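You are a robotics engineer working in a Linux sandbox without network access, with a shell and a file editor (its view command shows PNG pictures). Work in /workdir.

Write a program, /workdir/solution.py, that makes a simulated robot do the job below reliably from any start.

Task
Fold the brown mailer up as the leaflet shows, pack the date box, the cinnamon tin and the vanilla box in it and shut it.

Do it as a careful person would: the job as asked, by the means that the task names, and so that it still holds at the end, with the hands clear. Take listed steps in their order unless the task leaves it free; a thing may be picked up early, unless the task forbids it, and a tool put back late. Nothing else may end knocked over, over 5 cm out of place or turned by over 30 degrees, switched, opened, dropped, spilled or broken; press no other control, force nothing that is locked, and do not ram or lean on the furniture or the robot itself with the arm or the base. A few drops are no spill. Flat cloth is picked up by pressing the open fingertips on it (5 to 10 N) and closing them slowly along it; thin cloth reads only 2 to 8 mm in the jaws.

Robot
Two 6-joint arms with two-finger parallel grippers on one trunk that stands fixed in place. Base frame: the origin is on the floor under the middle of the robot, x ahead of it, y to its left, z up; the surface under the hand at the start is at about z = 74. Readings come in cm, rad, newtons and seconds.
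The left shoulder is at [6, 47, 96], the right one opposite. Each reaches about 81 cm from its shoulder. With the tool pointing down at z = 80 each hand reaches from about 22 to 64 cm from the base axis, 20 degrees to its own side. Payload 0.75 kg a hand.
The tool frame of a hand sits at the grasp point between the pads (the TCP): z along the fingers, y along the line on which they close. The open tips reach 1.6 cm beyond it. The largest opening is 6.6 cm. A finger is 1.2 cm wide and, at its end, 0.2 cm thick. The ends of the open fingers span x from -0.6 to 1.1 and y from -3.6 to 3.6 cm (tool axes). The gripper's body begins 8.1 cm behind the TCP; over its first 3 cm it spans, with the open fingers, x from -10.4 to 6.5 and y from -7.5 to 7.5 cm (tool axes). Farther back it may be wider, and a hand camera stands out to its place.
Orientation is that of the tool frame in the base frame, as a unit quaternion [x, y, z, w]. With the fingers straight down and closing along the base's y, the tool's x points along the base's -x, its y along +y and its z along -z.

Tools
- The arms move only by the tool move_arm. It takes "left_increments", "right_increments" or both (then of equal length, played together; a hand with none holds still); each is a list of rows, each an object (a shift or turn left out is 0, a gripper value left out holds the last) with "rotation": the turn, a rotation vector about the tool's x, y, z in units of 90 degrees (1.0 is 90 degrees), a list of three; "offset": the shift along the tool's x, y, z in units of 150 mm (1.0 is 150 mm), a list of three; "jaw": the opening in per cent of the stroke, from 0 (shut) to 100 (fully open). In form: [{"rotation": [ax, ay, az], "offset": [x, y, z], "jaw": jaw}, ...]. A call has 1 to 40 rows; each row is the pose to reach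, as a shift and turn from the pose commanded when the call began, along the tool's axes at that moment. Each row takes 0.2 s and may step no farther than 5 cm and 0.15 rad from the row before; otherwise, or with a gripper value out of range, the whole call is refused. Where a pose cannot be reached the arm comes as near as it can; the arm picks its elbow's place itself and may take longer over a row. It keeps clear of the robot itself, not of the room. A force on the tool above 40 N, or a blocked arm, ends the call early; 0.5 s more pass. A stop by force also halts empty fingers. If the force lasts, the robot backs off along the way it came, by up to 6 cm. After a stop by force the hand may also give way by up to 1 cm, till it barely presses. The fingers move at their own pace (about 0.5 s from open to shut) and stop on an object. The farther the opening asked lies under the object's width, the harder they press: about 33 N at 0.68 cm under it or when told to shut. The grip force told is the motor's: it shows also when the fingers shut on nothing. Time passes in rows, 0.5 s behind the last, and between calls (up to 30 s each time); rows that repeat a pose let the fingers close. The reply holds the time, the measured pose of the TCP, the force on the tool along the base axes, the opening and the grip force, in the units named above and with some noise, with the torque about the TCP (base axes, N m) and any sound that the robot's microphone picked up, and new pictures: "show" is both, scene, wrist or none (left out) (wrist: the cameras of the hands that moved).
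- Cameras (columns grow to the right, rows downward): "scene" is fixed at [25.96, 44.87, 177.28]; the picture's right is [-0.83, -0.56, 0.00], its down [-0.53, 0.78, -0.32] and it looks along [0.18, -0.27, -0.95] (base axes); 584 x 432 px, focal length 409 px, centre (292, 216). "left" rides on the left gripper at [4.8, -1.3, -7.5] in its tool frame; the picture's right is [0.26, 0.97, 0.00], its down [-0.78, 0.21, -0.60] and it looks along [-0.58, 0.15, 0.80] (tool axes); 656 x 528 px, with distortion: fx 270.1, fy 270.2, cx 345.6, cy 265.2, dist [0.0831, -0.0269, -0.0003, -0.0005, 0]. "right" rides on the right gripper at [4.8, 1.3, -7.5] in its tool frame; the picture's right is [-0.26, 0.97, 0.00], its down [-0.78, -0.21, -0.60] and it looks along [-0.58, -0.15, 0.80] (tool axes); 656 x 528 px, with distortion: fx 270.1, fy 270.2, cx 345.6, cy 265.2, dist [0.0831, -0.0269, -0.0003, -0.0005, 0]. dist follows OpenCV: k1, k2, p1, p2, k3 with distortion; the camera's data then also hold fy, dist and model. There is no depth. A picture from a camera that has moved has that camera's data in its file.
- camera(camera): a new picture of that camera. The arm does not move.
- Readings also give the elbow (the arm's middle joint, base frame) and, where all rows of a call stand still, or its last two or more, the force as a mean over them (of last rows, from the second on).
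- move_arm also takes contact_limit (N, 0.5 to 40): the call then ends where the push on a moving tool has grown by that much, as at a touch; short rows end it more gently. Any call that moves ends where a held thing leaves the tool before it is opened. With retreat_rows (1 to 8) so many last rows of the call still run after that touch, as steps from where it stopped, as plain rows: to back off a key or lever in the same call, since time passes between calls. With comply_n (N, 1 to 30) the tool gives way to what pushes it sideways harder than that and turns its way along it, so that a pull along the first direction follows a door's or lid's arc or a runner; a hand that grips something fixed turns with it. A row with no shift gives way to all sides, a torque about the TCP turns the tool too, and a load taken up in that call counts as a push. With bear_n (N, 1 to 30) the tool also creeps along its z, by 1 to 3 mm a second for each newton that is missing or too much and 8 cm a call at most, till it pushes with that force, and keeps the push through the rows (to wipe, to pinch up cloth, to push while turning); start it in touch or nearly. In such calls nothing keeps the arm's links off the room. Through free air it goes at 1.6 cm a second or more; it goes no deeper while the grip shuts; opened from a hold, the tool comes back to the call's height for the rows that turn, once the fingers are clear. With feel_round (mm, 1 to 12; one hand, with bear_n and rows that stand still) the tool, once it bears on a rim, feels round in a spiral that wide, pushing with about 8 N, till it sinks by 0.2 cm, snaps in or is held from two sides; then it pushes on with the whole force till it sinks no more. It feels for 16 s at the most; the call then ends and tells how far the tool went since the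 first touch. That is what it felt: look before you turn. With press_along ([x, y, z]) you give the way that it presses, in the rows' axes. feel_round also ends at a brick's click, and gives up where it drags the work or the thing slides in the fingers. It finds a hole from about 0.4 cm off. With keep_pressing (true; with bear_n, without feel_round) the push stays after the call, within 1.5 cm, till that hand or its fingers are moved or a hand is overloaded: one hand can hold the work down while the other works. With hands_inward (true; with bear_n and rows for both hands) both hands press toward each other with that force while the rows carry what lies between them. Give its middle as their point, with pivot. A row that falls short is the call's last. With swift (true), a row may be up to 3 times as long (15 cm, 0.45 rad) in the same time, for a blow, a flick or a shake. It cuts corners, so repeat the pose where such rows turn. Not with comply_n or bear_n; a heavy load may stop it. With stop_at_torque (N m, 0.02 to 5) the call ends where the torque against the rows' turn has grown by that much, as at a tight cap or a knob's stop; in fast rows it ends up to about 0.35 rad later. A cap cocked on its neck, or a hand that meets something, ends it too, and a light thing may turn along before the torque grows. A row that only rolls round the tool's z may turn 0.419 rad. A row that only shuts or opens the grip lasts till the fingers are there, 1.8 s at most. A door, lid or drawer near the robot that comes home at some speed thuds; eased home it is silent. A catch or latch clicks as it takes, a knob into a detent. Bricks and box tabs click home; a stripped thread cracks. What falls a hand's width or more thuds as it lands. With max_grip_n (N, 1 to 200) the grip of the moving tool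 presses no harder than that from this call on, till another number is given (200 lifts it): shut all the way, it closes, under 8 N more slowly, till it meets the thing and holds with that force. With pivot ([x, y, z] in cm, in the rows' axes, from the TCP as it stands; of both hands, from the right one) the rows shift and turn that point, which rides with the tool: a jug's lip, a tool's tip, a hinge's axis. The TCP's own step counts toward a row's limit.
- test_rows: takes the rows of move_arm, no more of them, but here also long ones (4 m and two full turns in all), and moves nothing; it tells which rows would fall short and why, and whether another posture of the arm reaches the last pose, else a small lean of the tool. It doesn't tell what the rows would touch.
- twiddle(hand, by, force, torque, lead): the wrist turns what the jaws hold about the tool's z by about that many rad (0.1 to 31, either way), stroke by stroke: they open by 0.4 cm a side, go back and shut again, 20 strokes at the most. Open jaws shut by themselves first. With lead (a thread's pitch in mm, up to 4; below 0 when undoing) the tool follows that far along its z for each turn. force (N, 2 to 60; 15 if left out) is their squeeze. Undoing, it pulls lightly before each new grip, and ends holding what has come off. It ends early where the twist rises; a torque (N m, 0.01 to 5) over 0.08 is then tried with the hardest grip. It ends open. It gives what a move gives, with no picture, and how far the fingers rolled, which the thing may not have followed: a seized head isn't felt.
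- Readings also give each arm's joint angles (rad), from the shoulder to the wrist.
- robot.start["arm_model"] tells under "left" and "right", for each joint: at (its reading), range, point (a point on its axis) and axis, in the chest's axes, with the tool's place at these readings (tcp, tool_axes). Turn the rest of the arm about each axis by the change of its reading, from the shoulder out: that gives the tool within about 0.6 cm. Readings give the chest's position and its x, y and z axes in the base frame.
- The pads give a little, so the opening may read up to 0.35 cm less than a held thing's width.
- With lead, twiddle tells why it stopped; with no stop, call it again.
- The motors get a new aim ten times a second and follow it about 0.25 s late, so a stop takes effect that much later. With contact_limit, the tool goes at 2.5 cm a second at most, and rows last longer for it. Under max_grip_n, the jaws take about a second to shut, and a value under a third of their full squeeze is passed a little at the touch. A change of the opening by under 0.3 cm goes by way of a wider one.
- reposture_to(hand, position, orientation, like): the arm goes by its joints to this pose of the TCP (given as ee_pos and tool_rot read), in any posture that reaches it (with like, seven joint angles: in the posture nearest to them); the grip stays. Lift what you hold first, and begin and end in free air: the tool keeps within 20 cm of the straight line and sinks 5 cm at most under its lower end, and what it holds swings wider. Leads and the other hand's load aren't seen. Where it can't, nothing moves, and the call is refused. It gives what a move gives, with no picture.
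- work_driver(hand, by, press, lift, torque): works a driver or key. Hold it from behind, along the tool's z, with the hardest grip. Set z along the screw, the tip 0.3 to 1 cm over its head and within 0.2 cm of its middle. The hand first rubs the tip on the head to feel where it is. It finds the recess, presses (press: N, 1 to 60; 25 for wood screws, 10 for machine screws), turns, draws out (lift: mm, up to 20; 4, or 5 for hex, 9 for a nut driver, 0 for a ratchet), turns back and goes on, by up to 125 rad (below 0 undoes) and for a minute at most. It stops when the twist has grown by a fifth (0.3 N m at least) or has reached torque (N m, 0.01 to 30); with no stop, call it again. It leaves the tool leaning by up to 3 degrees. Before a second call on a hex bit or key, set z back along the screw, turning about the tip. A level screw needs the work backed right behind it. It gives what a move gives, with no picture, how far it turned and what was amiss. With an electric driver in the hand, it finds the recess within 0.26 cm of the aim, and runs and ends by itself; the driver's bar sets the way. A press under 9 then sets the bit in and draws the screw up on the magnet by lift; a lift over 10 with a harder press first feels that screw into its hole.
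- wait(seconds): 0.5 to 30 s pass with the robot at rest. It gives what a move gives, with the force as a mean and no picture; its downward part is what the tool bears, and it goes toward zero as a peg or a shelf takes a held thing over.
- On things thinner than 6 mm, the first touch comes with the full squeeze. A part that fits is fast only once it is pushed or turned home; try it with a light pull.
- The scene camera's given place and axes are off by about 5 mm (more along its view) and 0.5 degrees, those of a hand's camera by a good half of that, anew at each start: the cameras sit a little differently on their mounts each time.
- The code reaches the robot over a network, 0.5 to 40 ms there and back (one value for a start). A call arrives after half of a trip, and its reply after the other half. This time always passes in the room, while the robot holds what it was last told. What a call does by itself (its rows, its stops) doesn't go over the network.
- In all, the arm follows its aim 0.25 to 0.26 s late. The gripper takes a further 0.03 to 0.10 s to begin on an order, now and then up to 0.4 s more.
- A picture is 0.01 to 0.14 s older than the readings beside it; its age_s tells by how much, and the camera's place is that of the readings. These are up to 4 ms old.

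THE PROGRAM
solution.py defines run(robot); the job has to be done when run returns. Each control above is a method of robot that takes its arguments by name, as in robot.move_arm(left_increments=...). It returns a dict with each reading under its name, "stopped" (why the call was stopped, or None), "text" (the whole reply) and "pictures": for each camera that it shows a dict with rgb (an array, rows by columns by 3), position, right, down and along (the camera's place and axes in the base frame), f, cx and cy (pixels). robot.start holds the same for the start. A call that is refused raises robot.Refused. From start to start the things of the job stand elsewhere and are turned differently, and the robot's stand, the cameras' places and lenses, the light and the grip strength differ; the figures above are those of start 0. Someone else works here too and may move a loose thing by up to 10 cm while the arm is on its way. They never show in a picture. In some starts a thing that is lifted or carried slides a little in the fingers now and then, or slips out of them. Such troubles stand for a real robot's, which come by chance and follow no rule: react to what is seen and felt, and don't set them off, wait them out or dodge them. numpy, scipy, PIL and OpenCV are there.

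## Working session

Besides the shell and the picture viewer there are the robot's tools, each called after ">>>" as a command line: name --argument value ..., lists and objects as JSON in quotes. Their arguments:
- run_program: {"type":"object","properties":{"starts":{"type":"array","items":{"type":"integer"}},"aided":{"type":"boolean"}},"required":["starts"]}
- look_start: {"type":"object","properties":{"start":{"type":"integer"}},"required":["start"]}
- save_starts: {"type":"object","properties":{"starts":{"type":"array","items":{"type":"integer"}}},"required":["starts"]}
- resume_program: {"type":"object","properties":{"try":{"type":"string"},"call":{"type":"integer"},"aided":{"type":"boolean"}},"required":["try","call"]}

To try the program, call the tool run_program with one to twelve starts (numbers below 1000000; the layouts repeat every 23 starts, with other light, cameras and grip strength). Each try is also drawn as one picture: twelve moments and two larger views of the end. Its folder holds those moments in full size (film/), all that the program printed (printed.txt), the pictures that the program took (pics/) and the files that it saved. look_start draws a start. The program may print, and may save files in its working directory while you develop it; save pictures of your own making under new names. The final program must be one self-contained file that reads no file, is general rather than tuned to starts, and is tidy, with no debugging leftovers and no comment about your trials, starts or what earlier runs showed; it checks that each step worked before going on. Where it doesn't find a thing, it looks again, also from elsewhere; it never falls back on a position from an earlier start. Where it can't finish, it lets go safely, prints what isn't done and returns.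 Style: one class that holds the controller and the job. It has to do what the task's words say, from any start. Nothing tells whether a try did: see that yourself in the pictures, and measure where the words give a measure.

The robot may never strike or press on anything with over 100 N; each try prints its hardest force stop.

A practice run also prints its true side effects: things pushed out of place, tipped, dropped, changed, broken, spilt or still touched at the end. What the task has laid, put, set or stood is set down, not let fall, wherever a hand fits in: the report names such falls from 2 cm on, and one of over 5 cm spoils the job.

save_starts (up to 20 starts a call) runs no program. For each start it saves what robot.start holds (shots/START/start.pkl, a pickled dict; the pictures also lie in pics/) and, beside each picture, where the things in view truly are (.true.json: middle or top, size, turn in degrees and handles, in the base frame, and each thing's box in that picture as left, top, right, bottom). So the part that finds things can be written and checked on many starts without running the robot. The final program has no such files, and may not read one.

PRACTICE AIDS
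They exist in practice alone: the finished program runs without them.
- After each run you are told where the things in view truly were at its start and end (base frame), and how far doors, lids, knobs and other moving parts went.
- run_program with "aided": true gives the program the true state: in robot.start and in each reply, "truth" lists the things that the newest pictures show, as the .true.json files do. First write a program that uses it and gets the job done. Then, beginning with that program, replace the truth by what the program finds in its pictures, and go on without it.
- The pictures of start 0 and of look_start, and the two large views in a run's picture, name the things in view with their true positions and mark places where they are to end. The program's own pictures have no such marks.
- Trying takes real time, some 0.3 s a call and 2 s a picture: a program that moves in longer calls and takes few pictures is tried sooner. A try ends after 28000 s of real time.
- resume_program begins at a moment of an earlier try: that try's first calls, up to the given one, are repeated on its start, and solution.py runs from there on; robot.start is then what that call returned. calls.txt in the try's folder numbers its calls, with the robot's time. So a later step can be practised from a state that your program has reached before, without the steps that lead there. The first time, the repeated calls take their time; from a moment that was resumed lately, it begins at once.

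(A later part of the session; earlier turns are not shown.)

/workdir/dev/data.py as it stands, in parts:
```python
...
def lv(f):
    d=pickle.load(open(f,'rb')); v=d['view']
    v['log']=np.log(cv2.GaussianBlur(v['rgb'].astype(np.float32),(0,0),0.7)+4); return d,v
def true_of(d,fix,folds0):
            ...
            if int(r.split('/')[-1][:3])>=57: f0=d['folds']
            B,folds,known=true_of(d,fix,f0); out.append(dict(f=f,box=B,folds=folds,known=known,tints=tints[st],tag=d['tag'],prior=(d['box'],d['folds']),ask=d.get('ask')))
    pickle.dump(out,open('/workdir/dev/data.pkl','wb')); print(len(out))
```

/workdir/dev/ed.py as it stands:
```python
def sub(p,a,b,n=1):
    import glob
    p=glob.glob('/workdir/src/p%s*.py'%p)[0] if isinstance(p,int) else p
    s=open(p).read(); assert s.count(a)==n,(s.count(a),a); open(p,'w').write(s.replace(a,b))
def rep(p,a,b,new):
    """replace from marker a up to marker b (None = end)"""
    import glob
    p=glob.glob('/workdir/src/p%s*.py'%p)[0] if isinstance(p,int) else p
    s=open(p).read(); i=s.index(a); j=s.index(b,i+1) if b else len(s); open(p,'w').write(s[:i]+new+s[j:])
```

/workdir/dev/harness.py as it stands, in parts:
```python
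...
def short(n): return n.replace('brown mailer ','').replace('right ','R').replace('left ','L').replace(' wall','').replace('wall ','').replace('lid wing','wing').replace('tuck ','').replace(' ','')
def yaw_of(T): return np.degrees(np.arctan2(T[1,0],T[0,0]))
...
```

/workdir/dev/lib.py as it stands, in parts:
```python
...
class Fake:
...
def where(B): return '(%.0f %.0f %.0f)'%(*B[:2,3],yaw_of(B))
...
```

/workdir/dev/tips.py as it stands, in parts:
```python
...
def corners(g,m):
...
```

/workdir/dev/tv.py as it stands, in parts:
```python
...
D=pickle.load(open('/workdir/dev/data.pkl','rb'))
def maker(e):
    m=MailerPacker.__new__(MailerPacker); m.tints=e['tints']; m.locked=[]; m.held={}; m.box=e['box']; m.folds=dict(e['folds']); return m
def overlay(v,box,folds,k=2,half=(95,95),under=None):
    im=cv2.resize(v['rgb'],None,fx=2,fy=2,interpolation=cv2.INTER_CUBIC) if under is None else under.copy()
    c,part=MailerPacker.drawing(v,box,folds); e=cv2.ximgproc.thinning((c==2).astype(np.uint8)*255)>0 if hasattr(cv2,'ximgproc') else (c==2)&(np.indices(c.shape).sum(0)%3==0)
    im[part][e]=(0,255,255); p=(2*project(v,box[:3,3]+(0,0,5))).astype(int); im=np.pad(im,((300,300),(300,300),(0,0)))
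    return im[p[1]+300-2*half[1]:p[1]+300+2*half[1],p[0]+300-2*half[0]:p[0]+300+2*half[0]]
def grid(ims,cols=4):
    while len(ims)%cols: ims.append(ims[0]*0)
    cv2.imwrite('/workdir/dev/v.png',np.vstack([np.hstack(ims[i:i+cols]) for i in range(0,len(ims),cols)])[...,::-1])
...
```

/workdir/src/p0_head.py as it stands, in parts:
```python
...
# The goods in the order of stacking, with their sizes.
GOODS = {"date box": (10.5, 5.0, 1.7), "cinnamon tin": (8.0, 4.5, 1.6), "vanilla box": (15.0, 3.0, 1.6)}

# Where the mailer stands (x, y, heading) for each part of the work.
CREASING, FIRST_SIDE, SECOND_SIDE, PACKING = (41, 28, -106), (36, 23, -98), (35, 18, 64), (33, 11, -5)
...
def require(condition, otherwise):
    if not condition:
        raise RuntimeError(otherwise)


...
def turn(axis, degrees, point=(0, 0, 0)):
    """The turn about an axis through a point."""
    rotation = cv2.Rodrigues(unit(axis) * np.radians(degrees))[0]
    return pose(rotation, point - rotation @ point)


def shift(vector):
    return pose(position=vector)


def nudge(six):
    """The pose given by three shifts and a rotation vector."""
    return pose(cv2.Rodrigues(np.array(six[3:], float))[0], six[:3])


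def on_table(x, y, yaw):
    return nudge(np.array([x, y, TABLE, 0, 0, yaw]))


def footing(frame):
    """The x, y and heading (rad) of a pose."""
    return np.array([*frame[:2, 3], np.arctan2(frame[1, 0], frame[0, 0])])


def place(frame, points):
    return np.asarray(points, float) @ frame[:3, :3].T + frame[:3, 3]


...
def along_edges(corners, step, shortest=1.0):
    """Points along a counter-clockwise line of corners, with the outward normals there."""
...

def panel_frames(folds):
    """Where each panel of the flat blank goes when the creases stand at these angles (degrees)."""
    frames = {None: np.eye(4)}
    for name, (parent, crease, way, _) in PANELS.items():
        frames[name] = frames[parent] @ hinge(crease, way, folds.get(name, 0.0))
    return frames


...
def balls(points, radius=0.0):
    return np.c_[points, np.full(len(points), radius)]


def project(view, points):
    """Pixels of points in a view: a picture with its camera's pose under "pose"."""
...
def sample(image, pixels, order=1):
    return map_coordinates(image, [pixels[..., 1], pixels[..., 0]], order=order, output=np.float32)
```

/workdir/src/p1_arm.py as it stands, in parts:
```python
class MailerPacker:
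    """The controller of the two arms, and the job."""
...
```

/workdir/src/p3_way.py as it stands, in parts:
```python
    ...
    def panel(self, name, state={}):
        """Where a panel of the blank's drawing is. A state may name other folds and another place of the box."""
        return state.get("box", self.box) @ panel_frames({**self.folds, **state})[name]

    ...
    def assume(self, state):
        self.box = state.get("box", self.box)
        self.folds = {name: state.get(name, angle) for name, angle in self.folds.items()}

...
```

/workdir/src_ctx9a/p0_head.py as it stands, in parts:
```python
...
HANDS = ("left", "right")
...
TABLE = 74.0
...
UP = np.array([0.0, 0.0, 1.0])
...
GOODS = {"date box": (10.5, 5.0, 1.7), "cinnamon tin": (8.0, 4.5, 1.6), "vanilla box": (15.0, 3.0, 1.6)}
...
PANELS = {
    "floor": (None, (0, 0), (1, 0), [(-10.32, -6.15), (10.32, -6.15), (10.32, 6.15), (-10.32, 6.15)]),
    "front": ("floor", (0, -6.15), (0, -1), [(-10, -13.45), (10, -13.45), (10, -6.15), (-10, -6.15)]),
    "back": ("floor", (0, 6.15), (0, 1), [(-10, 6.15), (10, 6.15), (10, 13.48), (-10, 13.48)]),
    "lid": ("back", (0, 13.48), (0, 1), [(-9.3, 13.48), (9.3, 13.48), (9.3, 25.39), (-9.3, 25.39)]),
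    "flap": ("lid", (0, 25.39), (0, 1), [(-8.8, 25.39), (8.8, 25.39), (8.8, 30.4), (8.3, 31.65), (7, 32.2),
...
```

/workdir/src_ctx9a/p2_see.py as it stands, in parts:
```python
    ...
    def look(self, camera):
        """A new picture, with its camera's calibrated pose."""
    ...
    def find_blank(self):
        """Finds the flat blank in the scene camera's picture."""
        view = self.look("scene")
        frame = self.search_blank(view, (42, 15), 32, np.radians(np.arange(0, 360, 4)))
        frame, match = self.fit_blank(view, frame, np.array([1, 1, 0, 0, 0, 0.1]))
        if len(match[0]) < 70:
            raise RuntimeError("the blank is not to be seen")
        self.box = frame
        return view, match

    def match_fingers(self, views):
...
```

View /workdir/dev/v.png

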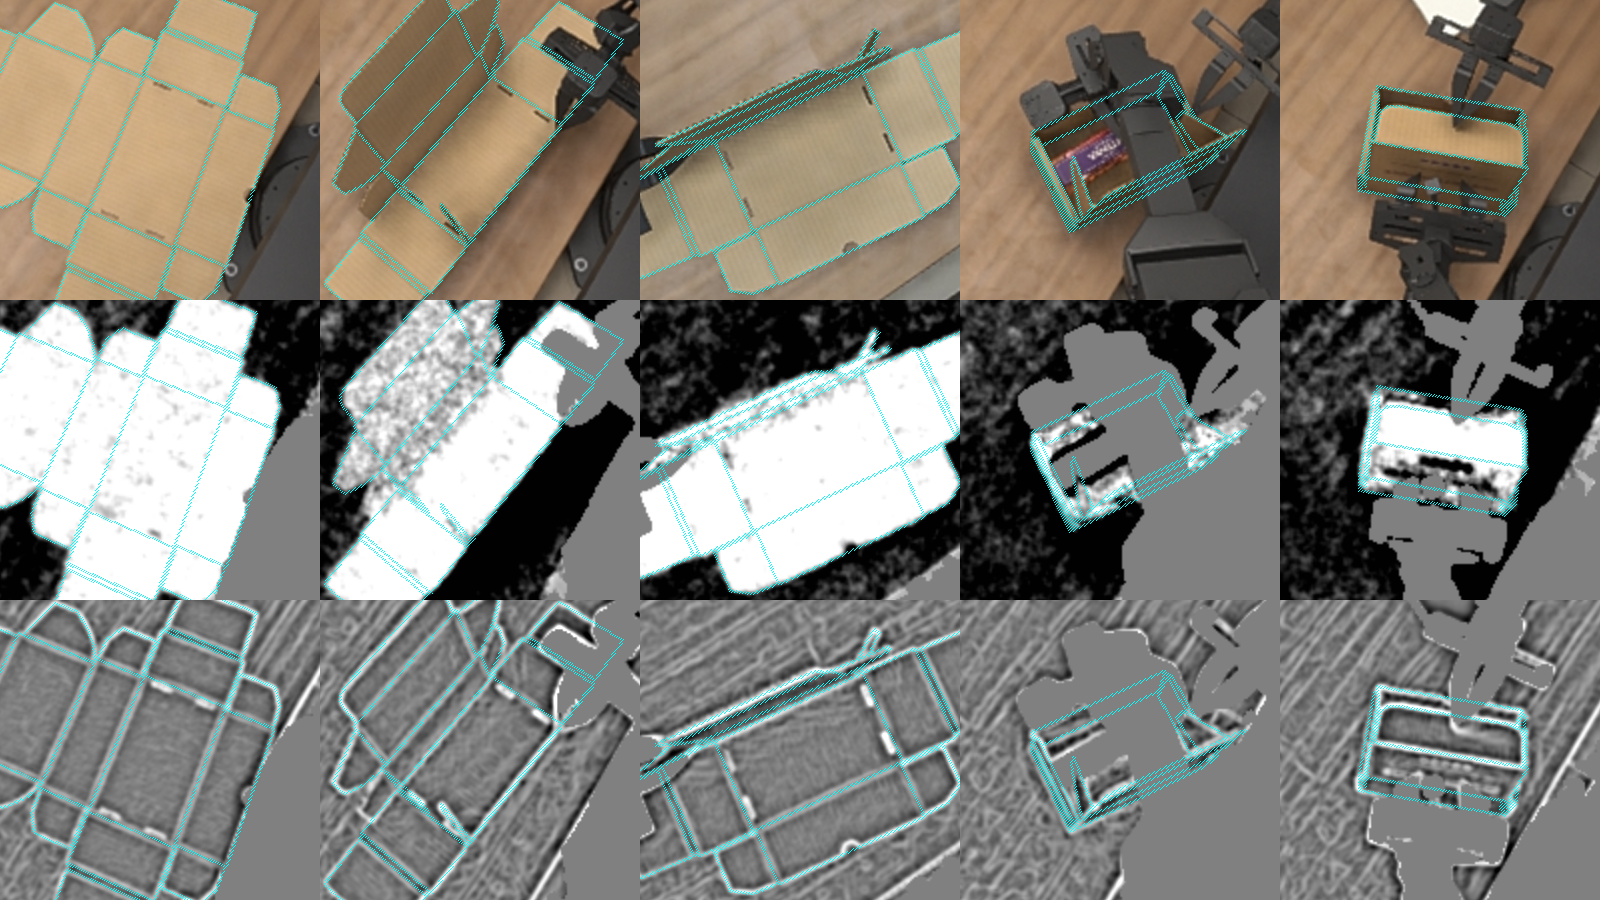

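```bash
cd /workdir/dev && cat > tf.py <<'E'
from tv import *
from multiprocessing import Pool
def trial(a):
    i,seed=a; e=D[i]; d,v=lv(e['f']); m=maker(e); g=np.random.default_rng(seed*1000+i)
    c=m.cues(v); can,part=m.drawing(v,e['box'],e['folds']); seen=(c[0][part][can>0]!=0).mean()
    if seen<0.7: return None
    m.locked=[f'{s} {n}' for s in HANDS if e['folds'][s+' outer']>80 and e['folds'][s+' inner']>60 for n in ('outer','top','inner','front ear','back ear')]
    for n in m.locked:
        if 'ear' in n: m.folds[n]=90
    if len(m.locked): m.locked+=['front','back']*(len(m.locked)>5)
    can=[n for n in e['known'] if n not in m.locked and not n.endswith(('top','inner')) and (abs(e['folds'][n])>15 or m.panel(n)[2,2]<0.7)]
    ask=list(g.permutation(can)[:2]); aloft=e['box'][2,2]<0.998
    for n in PANELS:
        if n not in m.locked and n!='floor': m.folds[n]+=g.normal(0,(10 if n in('back','lid') else 20) if n in ask else 1.5)
    m.box=shift((*g.normal(0,0.6,2),0))@m.box@turn(UP,g.normal(0,2.5))@turn((1,0,0),aloft*g.normal(0,6))
    t=time.time(); B,F=m.fit_mailer(v,ask,aloft); t=time.time()-t
    X=np.linalg.inv(e['box'])@B; r=np.degrees(Rotation.from_matrix(X[:3,:3]).as_rotvec())
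    l0,l1=m.likeness(v,c,e['box'],e['folds']),m.likeness(v,c,B,F)
    return i,X[:3,3],r,{n:(F[n]-e['folds'][n]) for n in e['known'] if n not in m.locked},ask,B,F,t,l0,l1,aloft
if __name__=='__main__':
    step=int(sys.argv[1]) if len(sys.argv)>1 else 3
    idx=[i for i,e in enumerate(D) if i%step==0 or int(e['f'].split('/')[-2][:3])>=57 and i%2==0]
    with Pool(2) as p: R=[r for r in p.map(trial,[(i,0) for i in idx]) if r]
    bad=[]
    for i,x,r,f,ask,B,F,t,l0,l1,al in R:
        w=max(np.abs(x[:2]).max()/0.35,abs(r[2])/1.5,np.abs(r[:2]).max()/4,max(abs(v)/(5 if n in('back','lid','front') else 9) for n,v in f.items()))
        if w>1: bad.append((w,i,B,F,'%s %s %s al=%d %s  true %.0f fit %.0f'%(D[i]['f'][14:-4],x.round(1),r.round(),al,' '.join('%s%s %.0f(%+.0f)'%('*'*(n in ask),short(n),D[i]['folds'][n],v) for n,v in f.items() if abs(v)>4),l0,l1)))
    bad.sort(key=lambda b:-b[0])
    for b in bad[:16]: print(b[-1])
    print(len(bad),'of',len(R),'bad; t=%.1f'%np.mean([r[7] for r in R]),'median xy',np.median([np.abs(r[1]) for r in R],0),'rot',np.median([np.abs(r[2]) for r in R],0),'asked',np.percentile([abs(r[3][n]) for r in R for n in r[4]],(50,75,90)))
    grid([overlay(lv(D[i]['f'])[1],B,F,half=(85,80)) for w,i,B,F,_ in bad[:8]])
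E
OMP_NUM_THREADS=1 python3 tf.py
```

```text
040_start1/v116 [0.6 3.3 3.2] [4. 0. 0.] al=1 Router -0(-5) *Rbackear -57(-27) *Louter 3(-8) Rwing 1(-6)  true 7127 fit 9176
040_start1/v110 [-0.8  1.9  5.1] [ 9. -6.  4.] al=1 Rbackear -11(-9) Rtop 0(-5) *Lwing 0(-79) *Rwing 1(-5) Ltop 0(+5) Rinner -0(-7) Rfrontear 1(+4)  true 6835 fit 8082
040_start1/v122 [-0.7  2.9  3.5] [ 3. -0. -0.] al=1 Rbackear -72(+10) *Louter 7(-12) *Rwing 1(-19)  true 7457 fit 9252
057_start0/v094 [ 0.2  0.1 -0.1] [-0. -0.  0.] al=0 back 88(+5) *lid -0(-21) *flap -0(+56) front 1(+4)  true 16493 fit 15754
057_start0/v182 [-0.2 -0.  -0.1] [ 0. -0. -0.] al=0 *Rfrontear 0(+48) flap -0(+4)  true 9357 fit 9528
057_start0/v135 [-0.1  0.4 -0.1] [ 0. -0.  0.] al=0 *Rfrontear 1(+47) *front 89(-6) Rwing 1(+5)  true 14212 fit 13621
057_start2/v183 [ 0.1 -1.8 -0.1] [ 0. -0.  6.] al=0 *Rfrontear 0(-5) *lid -1(-6)  true 10504 fit 8836
055_start1/v486 [ 0.   0.2 -0. ] [0. 0. 0.] al=0 *lid 3(-23) *Rwing 100(-9) flap 38(+6)  true 3563 fit 3213
051_start1/v454 [ 0.   1.5 -0. ] [ 0. -0. -0.] al=0 *lid 5(+8) *flap 60(-8)  true 4345 fit 3818
042_start1/v174 [-0.4 -0.1 -0.1] [ 0.  1. -0.] al=1 *Rfrontear 1(+31) Router 0(+5)  true 12119 fit 12199
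057_start1/v207 [-0.4 -0.2  0.9] [13.  0.  0.] al=1 *Lwing 10(-8) *Rwing 1(-22)  true 6711 fit 7403
057_start9/v104 [ 0.2  0.1 -0.6] [0. 3. 0.] al=0 *Lbackear -5(+26) Louter 3(-6) *lid 2(+5) front 1(-8)  true 15737 fit 15584
057_start1/v187 [-0.2 -0.1 -0.1] [ 0. -0.  0.] al=0 Rwing 1(-5) *back 84(+10) *lid -0(-14)  true 7425 fit 7453
053_start1/v462 [ 0.1 -0.1 -0. ] [ 0. -0. -1.] al=0 *Rwing 100(-23)  true 4124 fit 4143
040_start1/v097 [ 0.2 -0.  -0. ] [0. 0. 0.] al=0 Lwing 0(+6) Louter 0(+7) *back 87(-9) *lid -0(+13)  true 14600 fit 14585
055_start1/v461 [-0.3 -0.4 -0.1] [ 0.  0. -4.] al=0 *Lwing 89(+6)  true 3643 fit 2976
45 of 71 bad; t=1.4 median xy [0.09 0.15 0.04] rot [0.11 0.04 0.27] asked [ 4.42  9.91 20.61]
```

View /workdir/dev/v.png

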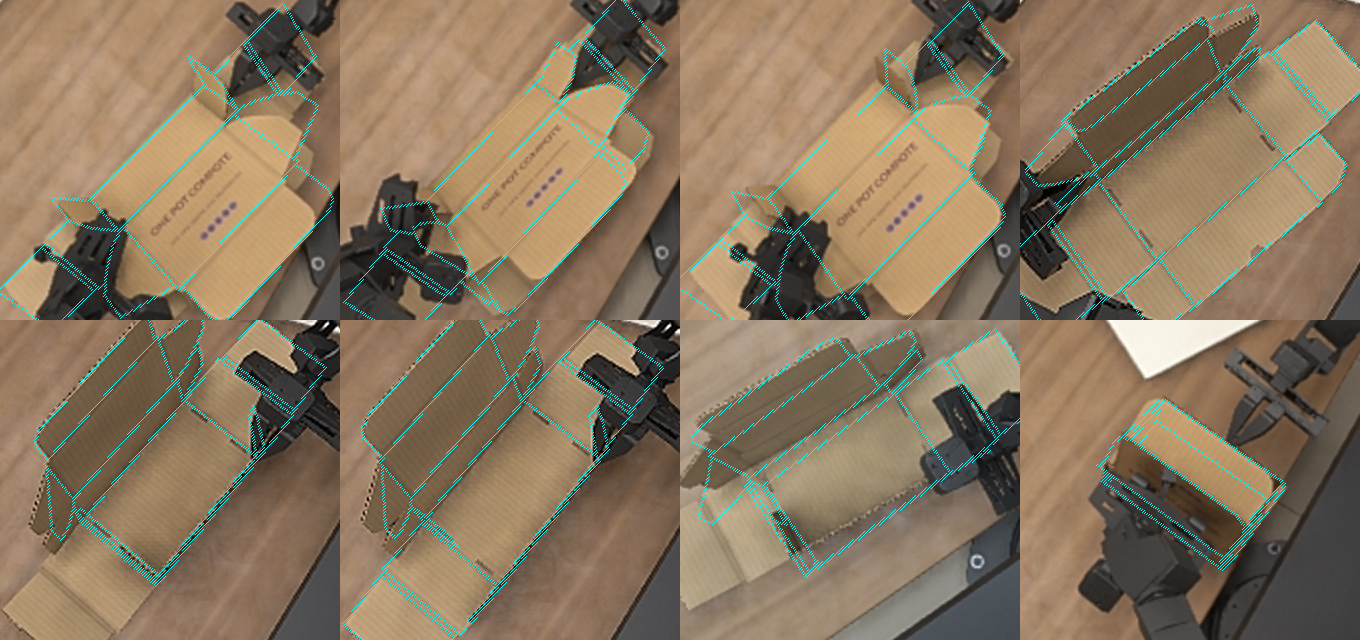

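```bash
cd /workdir/dev && ls -la --time-style=full-iso ../runs/057_start*/printed.txt | cut -c30-; python3 - <<'E'
from ed import *
rep(4,'        def merit(values):',None,'''        def corners(values):
            box, frames = state(values)[0], panel_frames(state(values)[1])
            return project(view, np.vstack([place(box @ frames[name], PANEL_CORNERS[name]) for name in PANELS])).ravel()

        def merit(values):
            return self.likeness(view, blurred, *state(values)) - 12 * np.log1p(((values - usual) / (spread + 1e-9)) ** 2).sum()

        values, units = usual, np.diag(spread)[spread > 0]
        for blur, step, count in ((5, 6, 2), (3, 3, 2), (1.5, 1.5, 2), (0.1, 0.7, 2), (0.1, 0.3, 1)):
            blurred = cues[0], cv2.GaussianBlur(cues[1], (0, 0), blur) * (1 + blur / 3)
            best = merit(values)
            effects = np.array([corners(values + 0.01 * way) - corners(values) for way in units]) / 0.01
            evened = np.linalg.inv(effects @ effects.T + 8 * np.eye(len(units)))
            for mix in np.vstack([np.eye(len(units)), evened / np.diag(evened)[:, None], np.eye(len(units))]):
                stride = min(step / np.abs(mix @ effects).max(), 0.5)
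                many = min(round(3 / stride), 25) if step > 1 and mix @ mix == 1 and (mix @ units).max() > 20 else count
                for trial in values + np.outer(np.arange(-many, many + 1), stride * mix @ units):
                    if (value := merit(trial)) > best:
                        values, best = trial, value
        return state(values)
''')
sub('data.py',"            B,folds,known=true_of(d,fix,f0);","""            if '/057' in r and d['tag'] in ('turn_round',) or '/057' in r and d['tag']=='confirm' and int(f[-7:-4])>200: continue
            if '/057' in r and 'right' in d['held'] and d['held']['right']=='front':
                f0=dict(f0,**{'left back ear':4,'left outer':0,'left top':29 if d['folds']['left outer']>20 else 0,'left inner':0,'left wing':{'1':10}.get(st,18)})
            B,folds,known=true_of(d,fix,f0)
            if folds['back']>120: continue
           """)
E
OMP_NUM_THREADS=1 python3 data.py >/dev/null; OMP_NUM_THREADS=1 python3 tf.py
```

```text
 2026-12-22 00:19:05.145205550 +0000 ../runs/057_start0/printed.txt
 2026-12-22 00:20:10.803551185 +0000 ../runs/057_start1/printed.txt
 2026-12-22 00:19:02.903448159 +0000 ../runs/057_start2/printed.txt
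 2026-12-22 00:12:05.263575834 +0000 ../runs/057_start9/printed.txt
057_start2/v111 [0.1 0.1 0.1] [1. 0. 1.] al=1 *Lbackear 28(+5) *front 0(-92)  true 23447 fit 23439
057_start0/v135 [-0.   0.1 -0.1] [ 0. -0.  0.] al=0 *Rfrontear 1(+35) *front 89(+90)  true 14772 fit 14420
040_start1/v116 [-0.7  3.8  3.1] [ 5. -2. -0.] al=1 Lbackear -58(-20) Router -0(-9) *Rbackear -57(-9) *Louter 3(+5) Lwing 0(-15) Linner -0(-7)  true 7127 fit 9382
040_start1/v122 [-0.7  2.4  2.7] [-11.   1.   2.] al=1 *Louter 7(-13) Rinner -1(-8) *Rwing 1(+16)  true 7457 fit 10329
056_start1/v469 [ 0.2  0.2 -0. ] [ 0. -0.  0.] al=0 *lid 19(+30) *Lwing 89(+15)  true 2929 fit 2993
040_start1/v110 [-0.7  1.9  3. ] [ 8.  2. -0.] al=1 *Lwing 0(-10) Ltop 0(+6)  true 6835 fit 8809
057_start0/v182 [ 0.   0.2 -0.1] [ 0. -0.  0.] al=0 *Rfrontear 0(+44)  true 13235 fit 13288
043_start1/v212 [ 0.1 -0.  -0. ] [ 0.  0. -0.] al=0 back 83(+11) *Rwing 1(-8) *lid -2(-18)  true 8999 fit 8940
042_start1/v174 [-0.1  0.2 -0.7] [ 4. -0. -0.] al=1 *Rfrontear 1(+32) front 75(+6)  true 12119 fit 12302
057_start2/v183 [-0.  -0.1 -0.1] [ 0. -0.  0.] al=0 Router 1(+5) Rwing 1(+14) *lid -1(-8) *flap -0(+27)  true 13975 fit 13669
055_start1/v461 [-0.   0.2 -0.1] [0. 0. 0.] al=0 *Lwing 89(+25)  true 3643 fit 3737
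054_start1/v463 [ 0.1  0.1 -0. ] [ 0. -0. -0.] al=0 *Rwing 100(-14) *Lwing 89(-23)  true 3461 fit 3552
053_start1/v462 [ 0.1  0.1 -0. ] [ 0. -0.  0.] al=0 *Rwing 100(-23)  true 4124 fit 4163
052_start1/v442 [ 0.1  0.1 -0. ] [0. 0. 0.] al=0 lid 48(+5) *flap -0(-13) *Rwing 100(-22)  true 4380 fit 4524
040_start1/v097 [ 0.2 -0.  -0. ] [0. 0. 0.] al=0 Lwing 0(+6) Louter 0(+5) *back 87(-8) *lid -0(+11)  true 14600 fit 14549
055_start1/v467 [-0.1  0.2 -0. ] [ 0. -0. -0.] al=0 *Rwing 100(-20)  true 3556 fit 3633
33 of 69 bad; t=3.1 median xy [0.07 0.09 0.03] rot [0.12 0.04 0.28] asked [ 2.82  9.39 20.02]
```

View /workdir/dev/v.png

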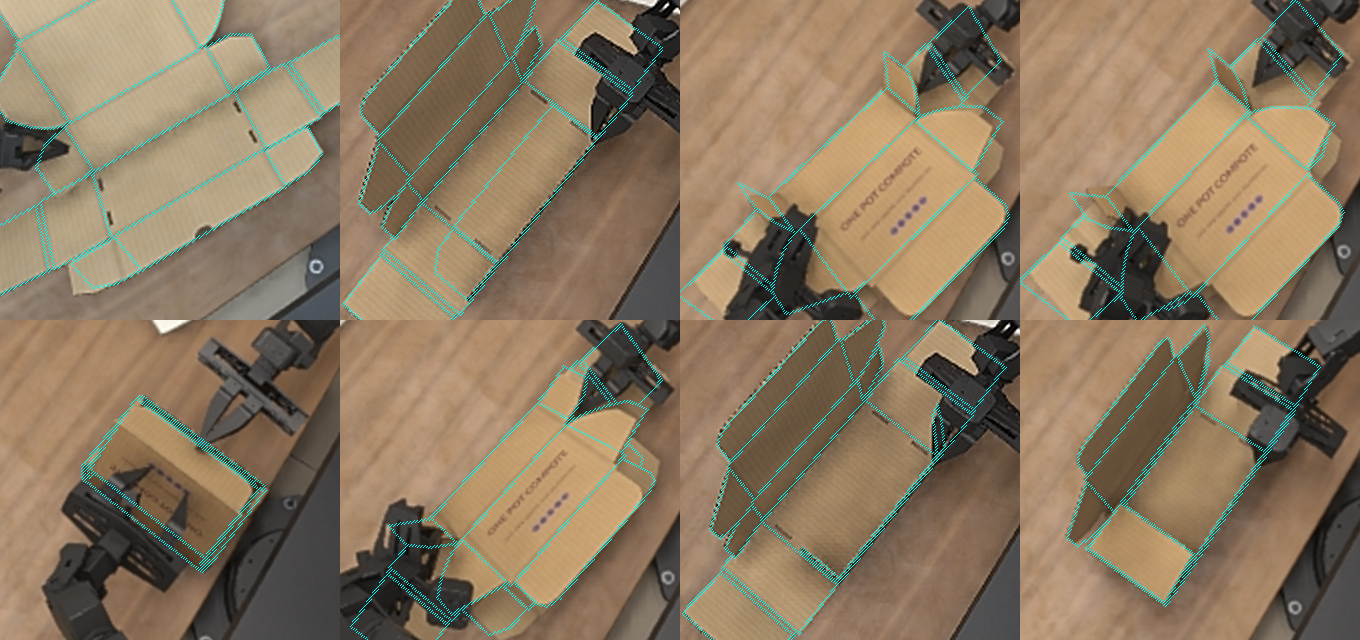

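```bash
cd /workdir/dev && python3 - <<'E'
from tv import *
ims=[]
for i in range(0,23):
    f=Fake(i); m=MailerPacker(f); v=m.look('scene'); t=f.truth['cinnamon tin']; p=project(v,t['centre']).astype(int)
    im=np.pad(v['rgb'],((60,60),(60,60),(0,0)))[p[1]+5:p[1]+115,p[0]+5:p[0]+115]; ims.append(cv2.resize(im,None,fx=1.8,fy=1.8,interpolation=cv2.INTER_CUBIC))
ims.append(ims[0]*0)
top=np.vstack([np.hstack(ims[i:i+8]) for i in range(0,24,8)])
H=[]
for i in (0,3,9,14):
    f=Fake(i); H.append(cv2.resize(f.pics['right']['rgb'],(396,319)))
cv2.imwrite('v.png',np.vstack([top,np.hstack(H)])[...,::-1])
E
```

```text
(no output)
```

View /workdir/dev/v.png

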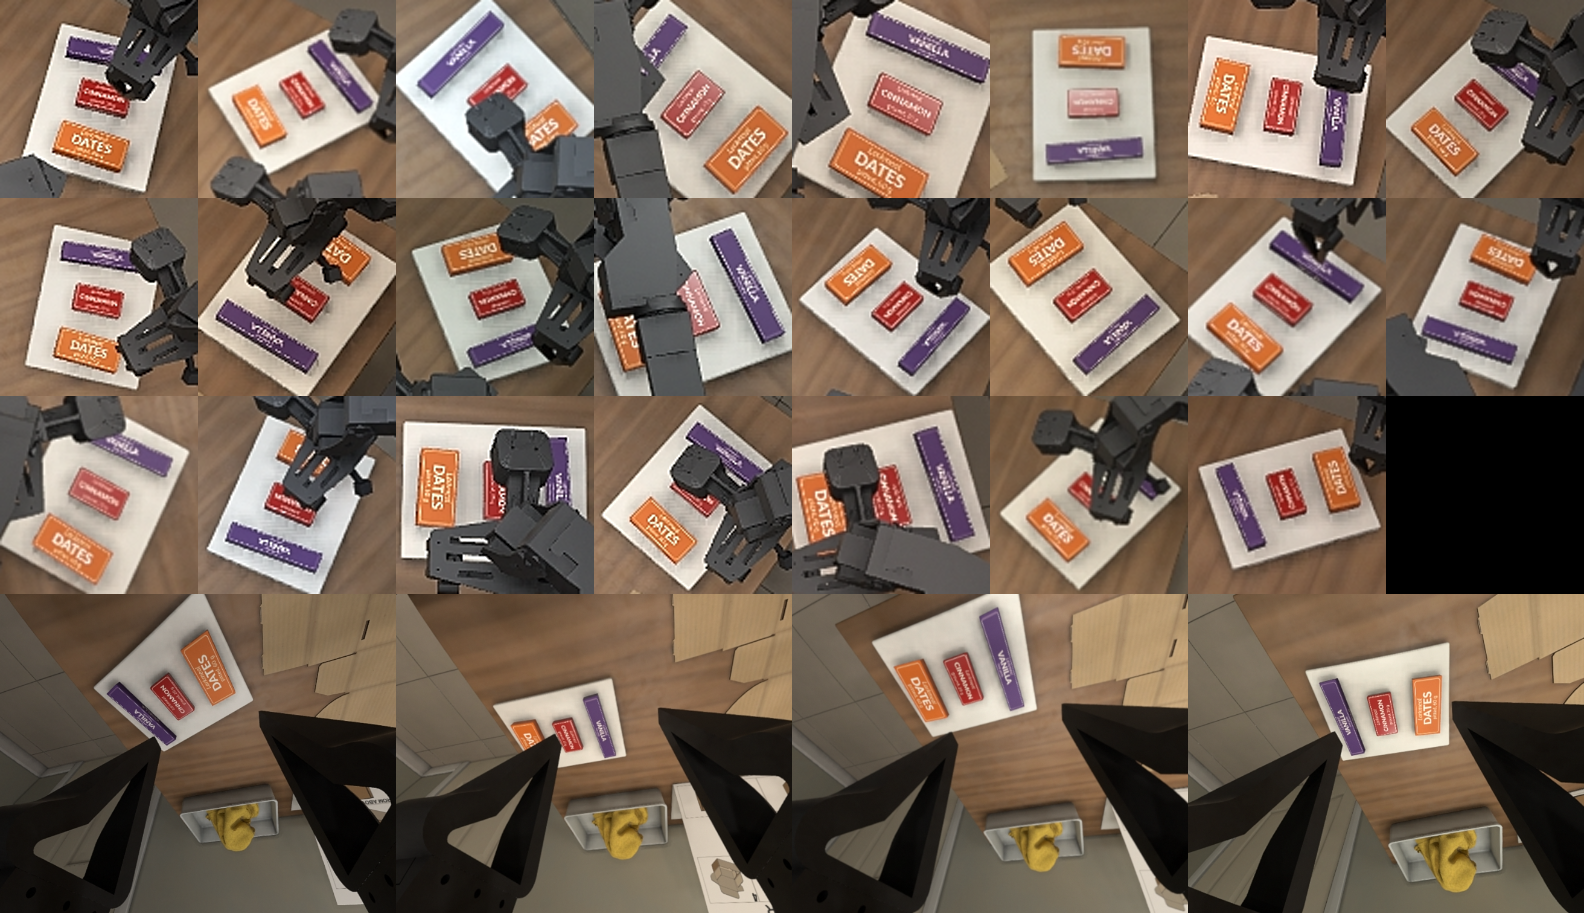

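```bash
cd /workdir/dev && python3 - <<'E'
from ed import *
rep(4,'    def fit_mailer(',None,'''    def fit_mailer(self, view, creases=(), aloft=False):
        """Fits the mailer's pose and folds to a view. The named creases may stand at any angle; the others stand near
        where they were. A mailer that no hand holds may have been moved; one that is aloft may be tilted."""
        cues, names = self.cues(view), list(PANELS)[1:]
        start = self.box if aloft else on_table(*footing(self.box))
        if not self.held:
            changes = itertools.product(range(-12, 13, 3), range(-12, 13, 3), np.radians(range(-24, 25, 12)))
            start = max((on_table(*footing(start) + change) for change in changes),
                        key=lambda box: self.likeness(view, (cues[0], cues[1] / 4), box, self.folds))
        usual = np.array([0, 0, 0, 0, 0] + [self.folds[name] for name in names])
        spread = np.array([1, 1, 4, 8 * aloft, 4 * aloft] + [(6 if name in creases else 2) * (name not in self.locked) for name in names])

        def state(values):
            box = shift((*values[:2], 0)) @ start @ turn(UP, values[2]) @ nudge(np.r_[0, 0, 0, np.radians(values[3:5]), 0])
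            box = shift((TABLE - place(box, PANEL_CORNERS["floor"] * (1, 1, 0))[:, 2].min()) * UP) @ box
            return box, dict(zip(names, values[5:]), floor=0.0)

        def corners(values):
            box, frames = state(values)[0], panel_frames(state(values)[1])
            return project(view, np.vstack([place(box @ frames[name], PANEL_CORNERS[name]) for name in PANELS])).ravel()

        def best_of(trials, blur):
            blurred = cues[0], edges[blur]
            return max(trials, key=lambda trial: self.likeness(view, blurred, *state(trial))
                       - 12 * np.log1p(((trial - usual) / (spread + 1e-9)) ** 2).sum())

        rounds = ((5, 6), (3, 3), (1.5, 1.5), (0.7, 0.7), (0.1, 0.3))
        edges = {blur: cv2.GaussianBlur(cues[1], (0, 0), blur) * (1 + blur / 3) for blur, _ in rounds}
        values, units = usual, np.diag(spread)[spread > 0]
        for blur, step in rounds:
            for name in creases if 0.5 < blur < 5 else ():
                chosen = np.arange(len(usual)) == 5 + names.index(name)
                angles = np.arange(*crease_range(name), 3.0)
                values = best_of([values, *(np.where(chosen, angle, values) for angle in angles)], blur)
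            effects = np.array([corners(values + 0.01 * way) - corners(values) for way in units]) / 0.01
            evened = np.linalg.inv(effects @ effects.T + 8 * np.eye(len(units)))
            for mix in np.vstack([np.eye(len(units)), evened / np.diag(evened)[:, None]]):
                stride = min(step / np.abs(mix @ effects).max(), 1) * mix @ units
                values = best_of(values + np.outer((0, 1, -1, 2, -2), stride), blur)
        box, folds = state(values)
        canvas, part = self.drawing(view, box, folds)
        require((cues[0][part][canvas > 0] > 0).mean() > 0.3, "the mailer is not to be seen")
        return dict(folds, box=box)

    def observe(self, *creases, aloft=False):
        self.assume(self.fit_mailer(self.look("scene"), creases, aloft))

    # ---------------------------------------------------------------------------------------- the goods

    @staticmethod
    def patches(view, image, height, low=(15, -58), high=(67, 45), cell=0.15):
        """The outlines (x, y) of the patches where an image is positive, laid on a plane at this height."""
        x, y = np.meshgrid(*(np.arange(a, b, cell) for a, b in zip(low, high)))
        mask = np.uint8(sample(image, project(view, np.stack([x, y, np.full_like(x, height)], -1))) > 0)
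        mask = cv2.morphologyEx(mask, cv2.MORPH_CLOSE, np.ones((3, 3)))
        mask = cv2.morphologyEx(mask, cv2.MORPH_OPEN, np.ones((2, 2)))
        return [np.float32(outline[:, 0] * cell + low) for outline in cv2.findContours(mask, cv2.RETR_EXTERNAL, cv2.CHAIN_APPROX_NONE)[0]]

    def find_good(self, view, name, foot):
        """The pose of a good that stands at this height and is wholly in view, or None."""
        red, green, blue = np.moveaxis(view["log"], -1, 0)
        redness, yellowness = red - green, green - blue
        likeness = {"date box": np.minimum(redness - 0.38, yellowness - 0.55),
                    "cinnamon tin": redness - 1.5 * np.abs(yellowness) - 0.22,
                    "vanilla box": np.minimum(redness, -yellowness - 0.25)}[name]
        length, width, height = GOODS[name]
        for outline in sorted(self.patches(view, likeness, foot + height / 2), key=cv2.contourArea, reverse=True)[:5]:
            middle, sides, angle = cv2.minAreaRect(outline)
            if -0.8 < max(sides) - length < 2.2 and -0.6 < min(sides) - width < 2.2:
                return shift((0, 0, foot - TABLE)) @ on_table(*middle, np.radians(angle + 90 * (sides[1] > sides[0])))
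        return None

    def find_goods(self):
        """Finds the white board and the goods that are still to be packed, on it or beside it."""
        view = self.look("scene")
        _, warmth, light = self.colours(view)
        white = np.minimum(self.tints[1] - 0.15 - warmth, light - self.tints[2] + 0.15)
        board = cv2.convexHull(max(self.patches(view, white, TABLE + BOARD), key=cv2.contourArea))
        self.goods = {}
        for name, foot in itertools.product(GOODS, (TABLE + BOARD, TABLE)):
            spot = None if name in self.packed or name in self.goods else self.find_good(view, name, foot)
            if spot is not None and (cv2.pointPolygonTest(board, tuple(spot[:2, 3]), False) > 0) == (foot > TABLE):
                self.goods[name] = spot
        rim = along_edges([*board[:, 0], board[0, 0]], 2, 0.01)[0]
        points = [np.linspace(rim, rim.mean(0), 6).reshape(-1, 3) + (TABLE + BOARD) * UP, rim + (TABLE + 0.15) * UP]
        points += [place(spot, (np.mgrid[-0.5:0.5:7j, -0.5:0.5:3j, 1:2].reshape(3, -1).T * GOODS[name])) for name, spot in self.goods.items()]
        self.clutter = balls(np.vstack(points))
''')
sub(0,'''def panel_frames(folds):''','''def crease_range(name):
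    """The angles between which a crease may come to stand."""
    return (-60, 135) if name.endswith(("ear", "wing")) else (-9, 115)


def panel_frames(folds):''')
sub(0,'''# Where the mailer stands''','''BOARD = 1.6

# Where the mailer stands''')
sub(0,'''(15.0, 3.0, 1.6)}

BOARD''','''(15.0, 3.0, 1.6)}
BOARD''')
sub(2,'''        self.box = frame
        return view, match''','''        self.box = frame
        self.learn_tints(view)
        return view, match''')
E
cat > tg.py <<'E'
from tv import *
for i in range(23):
    f=Fake(i); m=MailerPacker(f); t=f.truth; b=t.get('brown mailer') or t.get('brown mailer inside'); o='%2d '%i
    m.box=on_table(*b['centre'][:2],np.radians(b['yaw'])); m.learn_tints(m.look('scene'))
    m.find_goods()
    def err(n,S): return '%s %s %4.0f|'%(n[0],(S[:2,3]-t[n]['centre'][:2]).round(1),(yaw_of(S)-t[n]['yaw']+90)%180-90) if S is not None and n in t else n[0]+' --|'
    o+=' '.join(err(n,m.goods.get(n)) for n in GOODS)+' board %.0f pts %d  HAND '%(cv2.contourArea(cv2.convexHull(np.float32(m.clutter[:,:2]))),len(m.clutter))
    v=m.look('right'); o+=' '.join(err(n,m.find_good(v,n,75.6)) for n in GOODS)
    print(o)
E
OMP_NUM_THREADS=1 python3 tg.py
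```

```text
 0 d --| c [ 0.2 -0.7]    0| v --| board 468 pts 378  HAND d --| c [-1.  -0.9]    2| v [-1.1 -0.7]    4|
 1 d --| c [ 0.2 -1.2]   -0| v [ 0.2 -1.3]   -1| board 476 pts 448  HAND d --| c [-0.7 -0.2]   -4| v --|
 2 d --| c [ 1.  -0.6]    0| v [ 1.1 -0.4]    1| board 455 pts 420  HAND d --| c [ 2.9 -1.4]    2| v --|
 3 d --| c [-0.4  0.1]    0| v --| board 383 pts 371  HAND d --| c [-0.8 -0.3]   -2| v --|
 4 d --| c [ 1.1 -1.1]   -0| v --| board 477 pts 392  HAND d --| c [-0.5  0.3]    1| v [-0.8  0.2]    1|
 5 d --| c --| v --| board 487 pts 378  HAND d --| c --| v --|
 6 d --| c [0.9 1.1]   -0| v --| board 471 pts 371  HAND d --| c [0.9 0.5]   -0| v [0.8 0.5]   -1|
 7 d --| c [0.6 1.1]   -0| v --| board 362 pts 350  HAND d --| c [ 0.7 -0.2]   -1| v [ 0.7 -0.1]   -2|
 8 d --| c [0.1 0.7]    0| v --| board 445 pts 399  HAND d --| c [-2.  -0.9]   -4| v [-2.8 -1.3]   -3|
 9 d --| c --| v --| board 422 pts 322  HAND d --| c [0.3 1.1]    2| v --|
10 d --| c [0.1 0. ]   -0| v --| board 348 pts 329  HAND d --| c [ 2.6 -0.8]   -1| v [ 1.9 -1. ]   -1|
11 d --| c --| v [-0.7  0.1]    0| board 235 pts 329  HAND d --| c [ 1.1 -1. ]    2| v --|
12 d --| c [-1.1  1.3]    0| v [-1.   1.2]   -1| board 476 pts 462  HAND d --| c [-0.5  0.6]    0| v [-0.3  0.5]   -1|
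13 d --| c [1.5 0.5]    0| v --| board 484 pts 434  HAND d [-0.1  0.6]    3| c --| v --|
14 d --| c [0.8 0.8]    1| v [0.9 0.8]    1| board 478 pts 427  HAND d --| c [ 2.7 -0.6]    2| v [ 3.1 -0.9]    0|
15 d --| c [0.2 0.6]   -1| v [0.2 0.4]   -0| board 426 pts 392  HAND d --| c [-0.7 -0. ]   -1| v [-0.3 -0.1]   -2|
16 d --| c [-0.   0.6]   -1| v --| board 447 pts 378  HAND d --| c [ 0.9 -2.2]    0| v [ 0.9 -2.2]    0|
17 d --| c [0.2 1.7]   -1| v [0.2 1.6]   -0| board 427 pts 420  HAND d --| c [-1.6  1.2]   -2| v [-1.3  1.3]   -3|
18 d --| c --| v --| board 405 pts 308  HAND d --| c [ 1.4 -0.1]   -1| v [ 1.5 -0.3]   -0|
19 d --| c --| v --| board 439 pts 343  HAND d --| c [1.  0.2]    1| v --|
20 d --| c [0.1 1. ]   -2| v --| board 408 pts 350  HAND d --| c [1.  1.5]    2| v --|
21 d --| c --| v --| board 431 pts 406  HAND d --| c [-0.5 -0.9]   -1| v [-0.5 -1.1]   -1|
22 d --| c [ 0.7 -0.4]   -1| v --| board 472 pts 399  HAND d [-0.6 -0.8]   -1| c [-0.6 -0.5]    0| v [-0.7 -0.7]   -0|
```

```bash
cd /workdir/dev && cat > tc.py <<'E'
from tv import *
rows=[]
for i in (1,2,3,4,5,6,10,13,14,16,22):
    f=Fake(i); m=MailerPacker(f); t=f.truth; v=m.look('scene'); r,g,b=np.moveaxis(v['log'],-1,0); o='%2d '%i
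    B=t.get('brown mailer') or t.get('brown mailer inside')
    for n in list(GOODS)+['card','wood']:
        if n in GOODS:
            if n not in t: o+=n[0]+' --           |'; continue
            P=place(on_table(*t[n]['centre'][:2],np.radians(t[n]['yaw'])),np.mgrid[-0.4:0.4:15j,-0.35:0.35:7j,2:3].reshape(3,-1).T*GOODS[n])
        else: P=place(on_table(*B['centre'][:2],np.radians(B['yaw'])),np.mgrid[-4:4:9j,-4:4:9j,0:1].reshape(3,-1).T+((20,25,0) if n=='wood' else 0))
        p=project(v,P); o+='%s %s %s|'%(n[0],np.percentile(sample(r-g,p),(30,70)).round(2),np.percentile(sample(g-b,p),(30,70)).round(2))
    print(o)
    if i in (1,5,13,14):
        p=project(v,t['cinnamon tin']['centre']).astype(int); c=lambda a:cv2.resize(a[p[1]-50:p[1]+50,p[0]-50:p[0]+50],None,fx=3,fy=3,interpolation=cv2.INTER_NEAREST)
        gg=lambda a:np.repeat(np.clip(128+400*c(a),0,255).astype(np.uint8)[...,None],3,2)
        rows.append(np.hstack([c(v['rgb']),gg(np.minimum(r-g-0.38,g-b-0.55)),gg(r-g-1.5*abs(g-b)-0.22),gg(np.minimum(r-g,b-g-0.25))]))
cv2.imwrite('v.png',np.vstack(rows)[...,::-1])
E
python3 tc.py
```

```text
 1 d [0.31 0.43] [0.27 0.45]|c [0.51 0.75] [0.09 0.11]|v [0.19 0.29] [-0.38 -0.18]|c [0.18 0.18] [0.28 0.29]|w [0.22 0.23] [0.25 0.26]|
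 2 d [-0.04  0.26] [-0.04  0.22]|c [-0.05  0.47] [-0.05  0.02]|v [0.08 0.21] [-0.52 -0.24]|c [-0.07 -0.06] [-0.06 -0.05]|w [0.13 0.14] [0.16 0.18]|
 3 d [0.38 0.53] [0.36 0.54]|c [0.39 0.51] [0.04 0.06]|v [0.01 0.24] [-0.36  0.01]|c [0.16 0.17] [0.29 0.3 ]|w [0.22 0.23] [0.24 0.26]|
 4 d [0.41 0.51] [0.38 0.49]|c [0.34 0.57] [0.07 0.08]|v [0.21 0.29] [-0.37 -0.2 ]|c [0.2 0.2] [0.3  0.31]|w [0.25 0.26] [0.26 0.28]|
 5 d [0.33 0.44] [0.31 0.45]|c [0.19 0.26] [0.04 0.05]|v [0.11 0.24] [-0.36 -0.13]|c [0.16 0.16] [0.3 0.3]|w [0.21 0.22] [0.27 0.29]|
 6 d [0.34 0.51] [0.3  0.55]|c [0.45 0.86] [0.07 0.09]|v [0.1  0.26] [-0.28  0.01]|c [0.05 0.19] [0.01 0.27]|w [0.24 0.26] [0.22 0.24]|
10 d [0.36 0.49] [0.42 0.55]|c [0.74 0.94] [0.11 0.13]|v [0.11 0.22] [-0.41 -0.18]|c [0.11 0.12] [0.27 0.28]|w [0.18 0.18] [0.24 0.26]|
13 d [0.31 0.48] [0.28 0.49]|c [0.46 0.76] [0.12 0.15]|v [0.13 0.29] [-0.32 -0.04]|c [0.03 0.06] [0.05 0.09]|w [0.22 0.23] [0.28 0.3 ]|
14 d [0.29 0.44] [0.19 0.43]|c [0.48 0.85] [0.08 0.12]|v [0.15 0.31] [-0.44 -0.05]|c [0.16 0.16] [0.26 0.27]|w [0.22 0.23] [0.23 0.24]|
16 d [0.39 0.55] [0.33 0.53]|c [0.51 0.64] [0.07 0.08]|v [0.11 0.22] [-0.31 -0.1 ]|c [0.18 0.18] [0.29 0.3 ]|w [0.2  0.21] [0.21 0.22]|
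22 d [0.45 0.58] [0.42 0.61]|c [0.74 1.  ] [0.11 0.14]|v [0.28 0.37] [-0.5  -0.32]|c [0.2 0.2] [0.28 0.29]|w [0.26 0.27] [0.25 0.27]|
```

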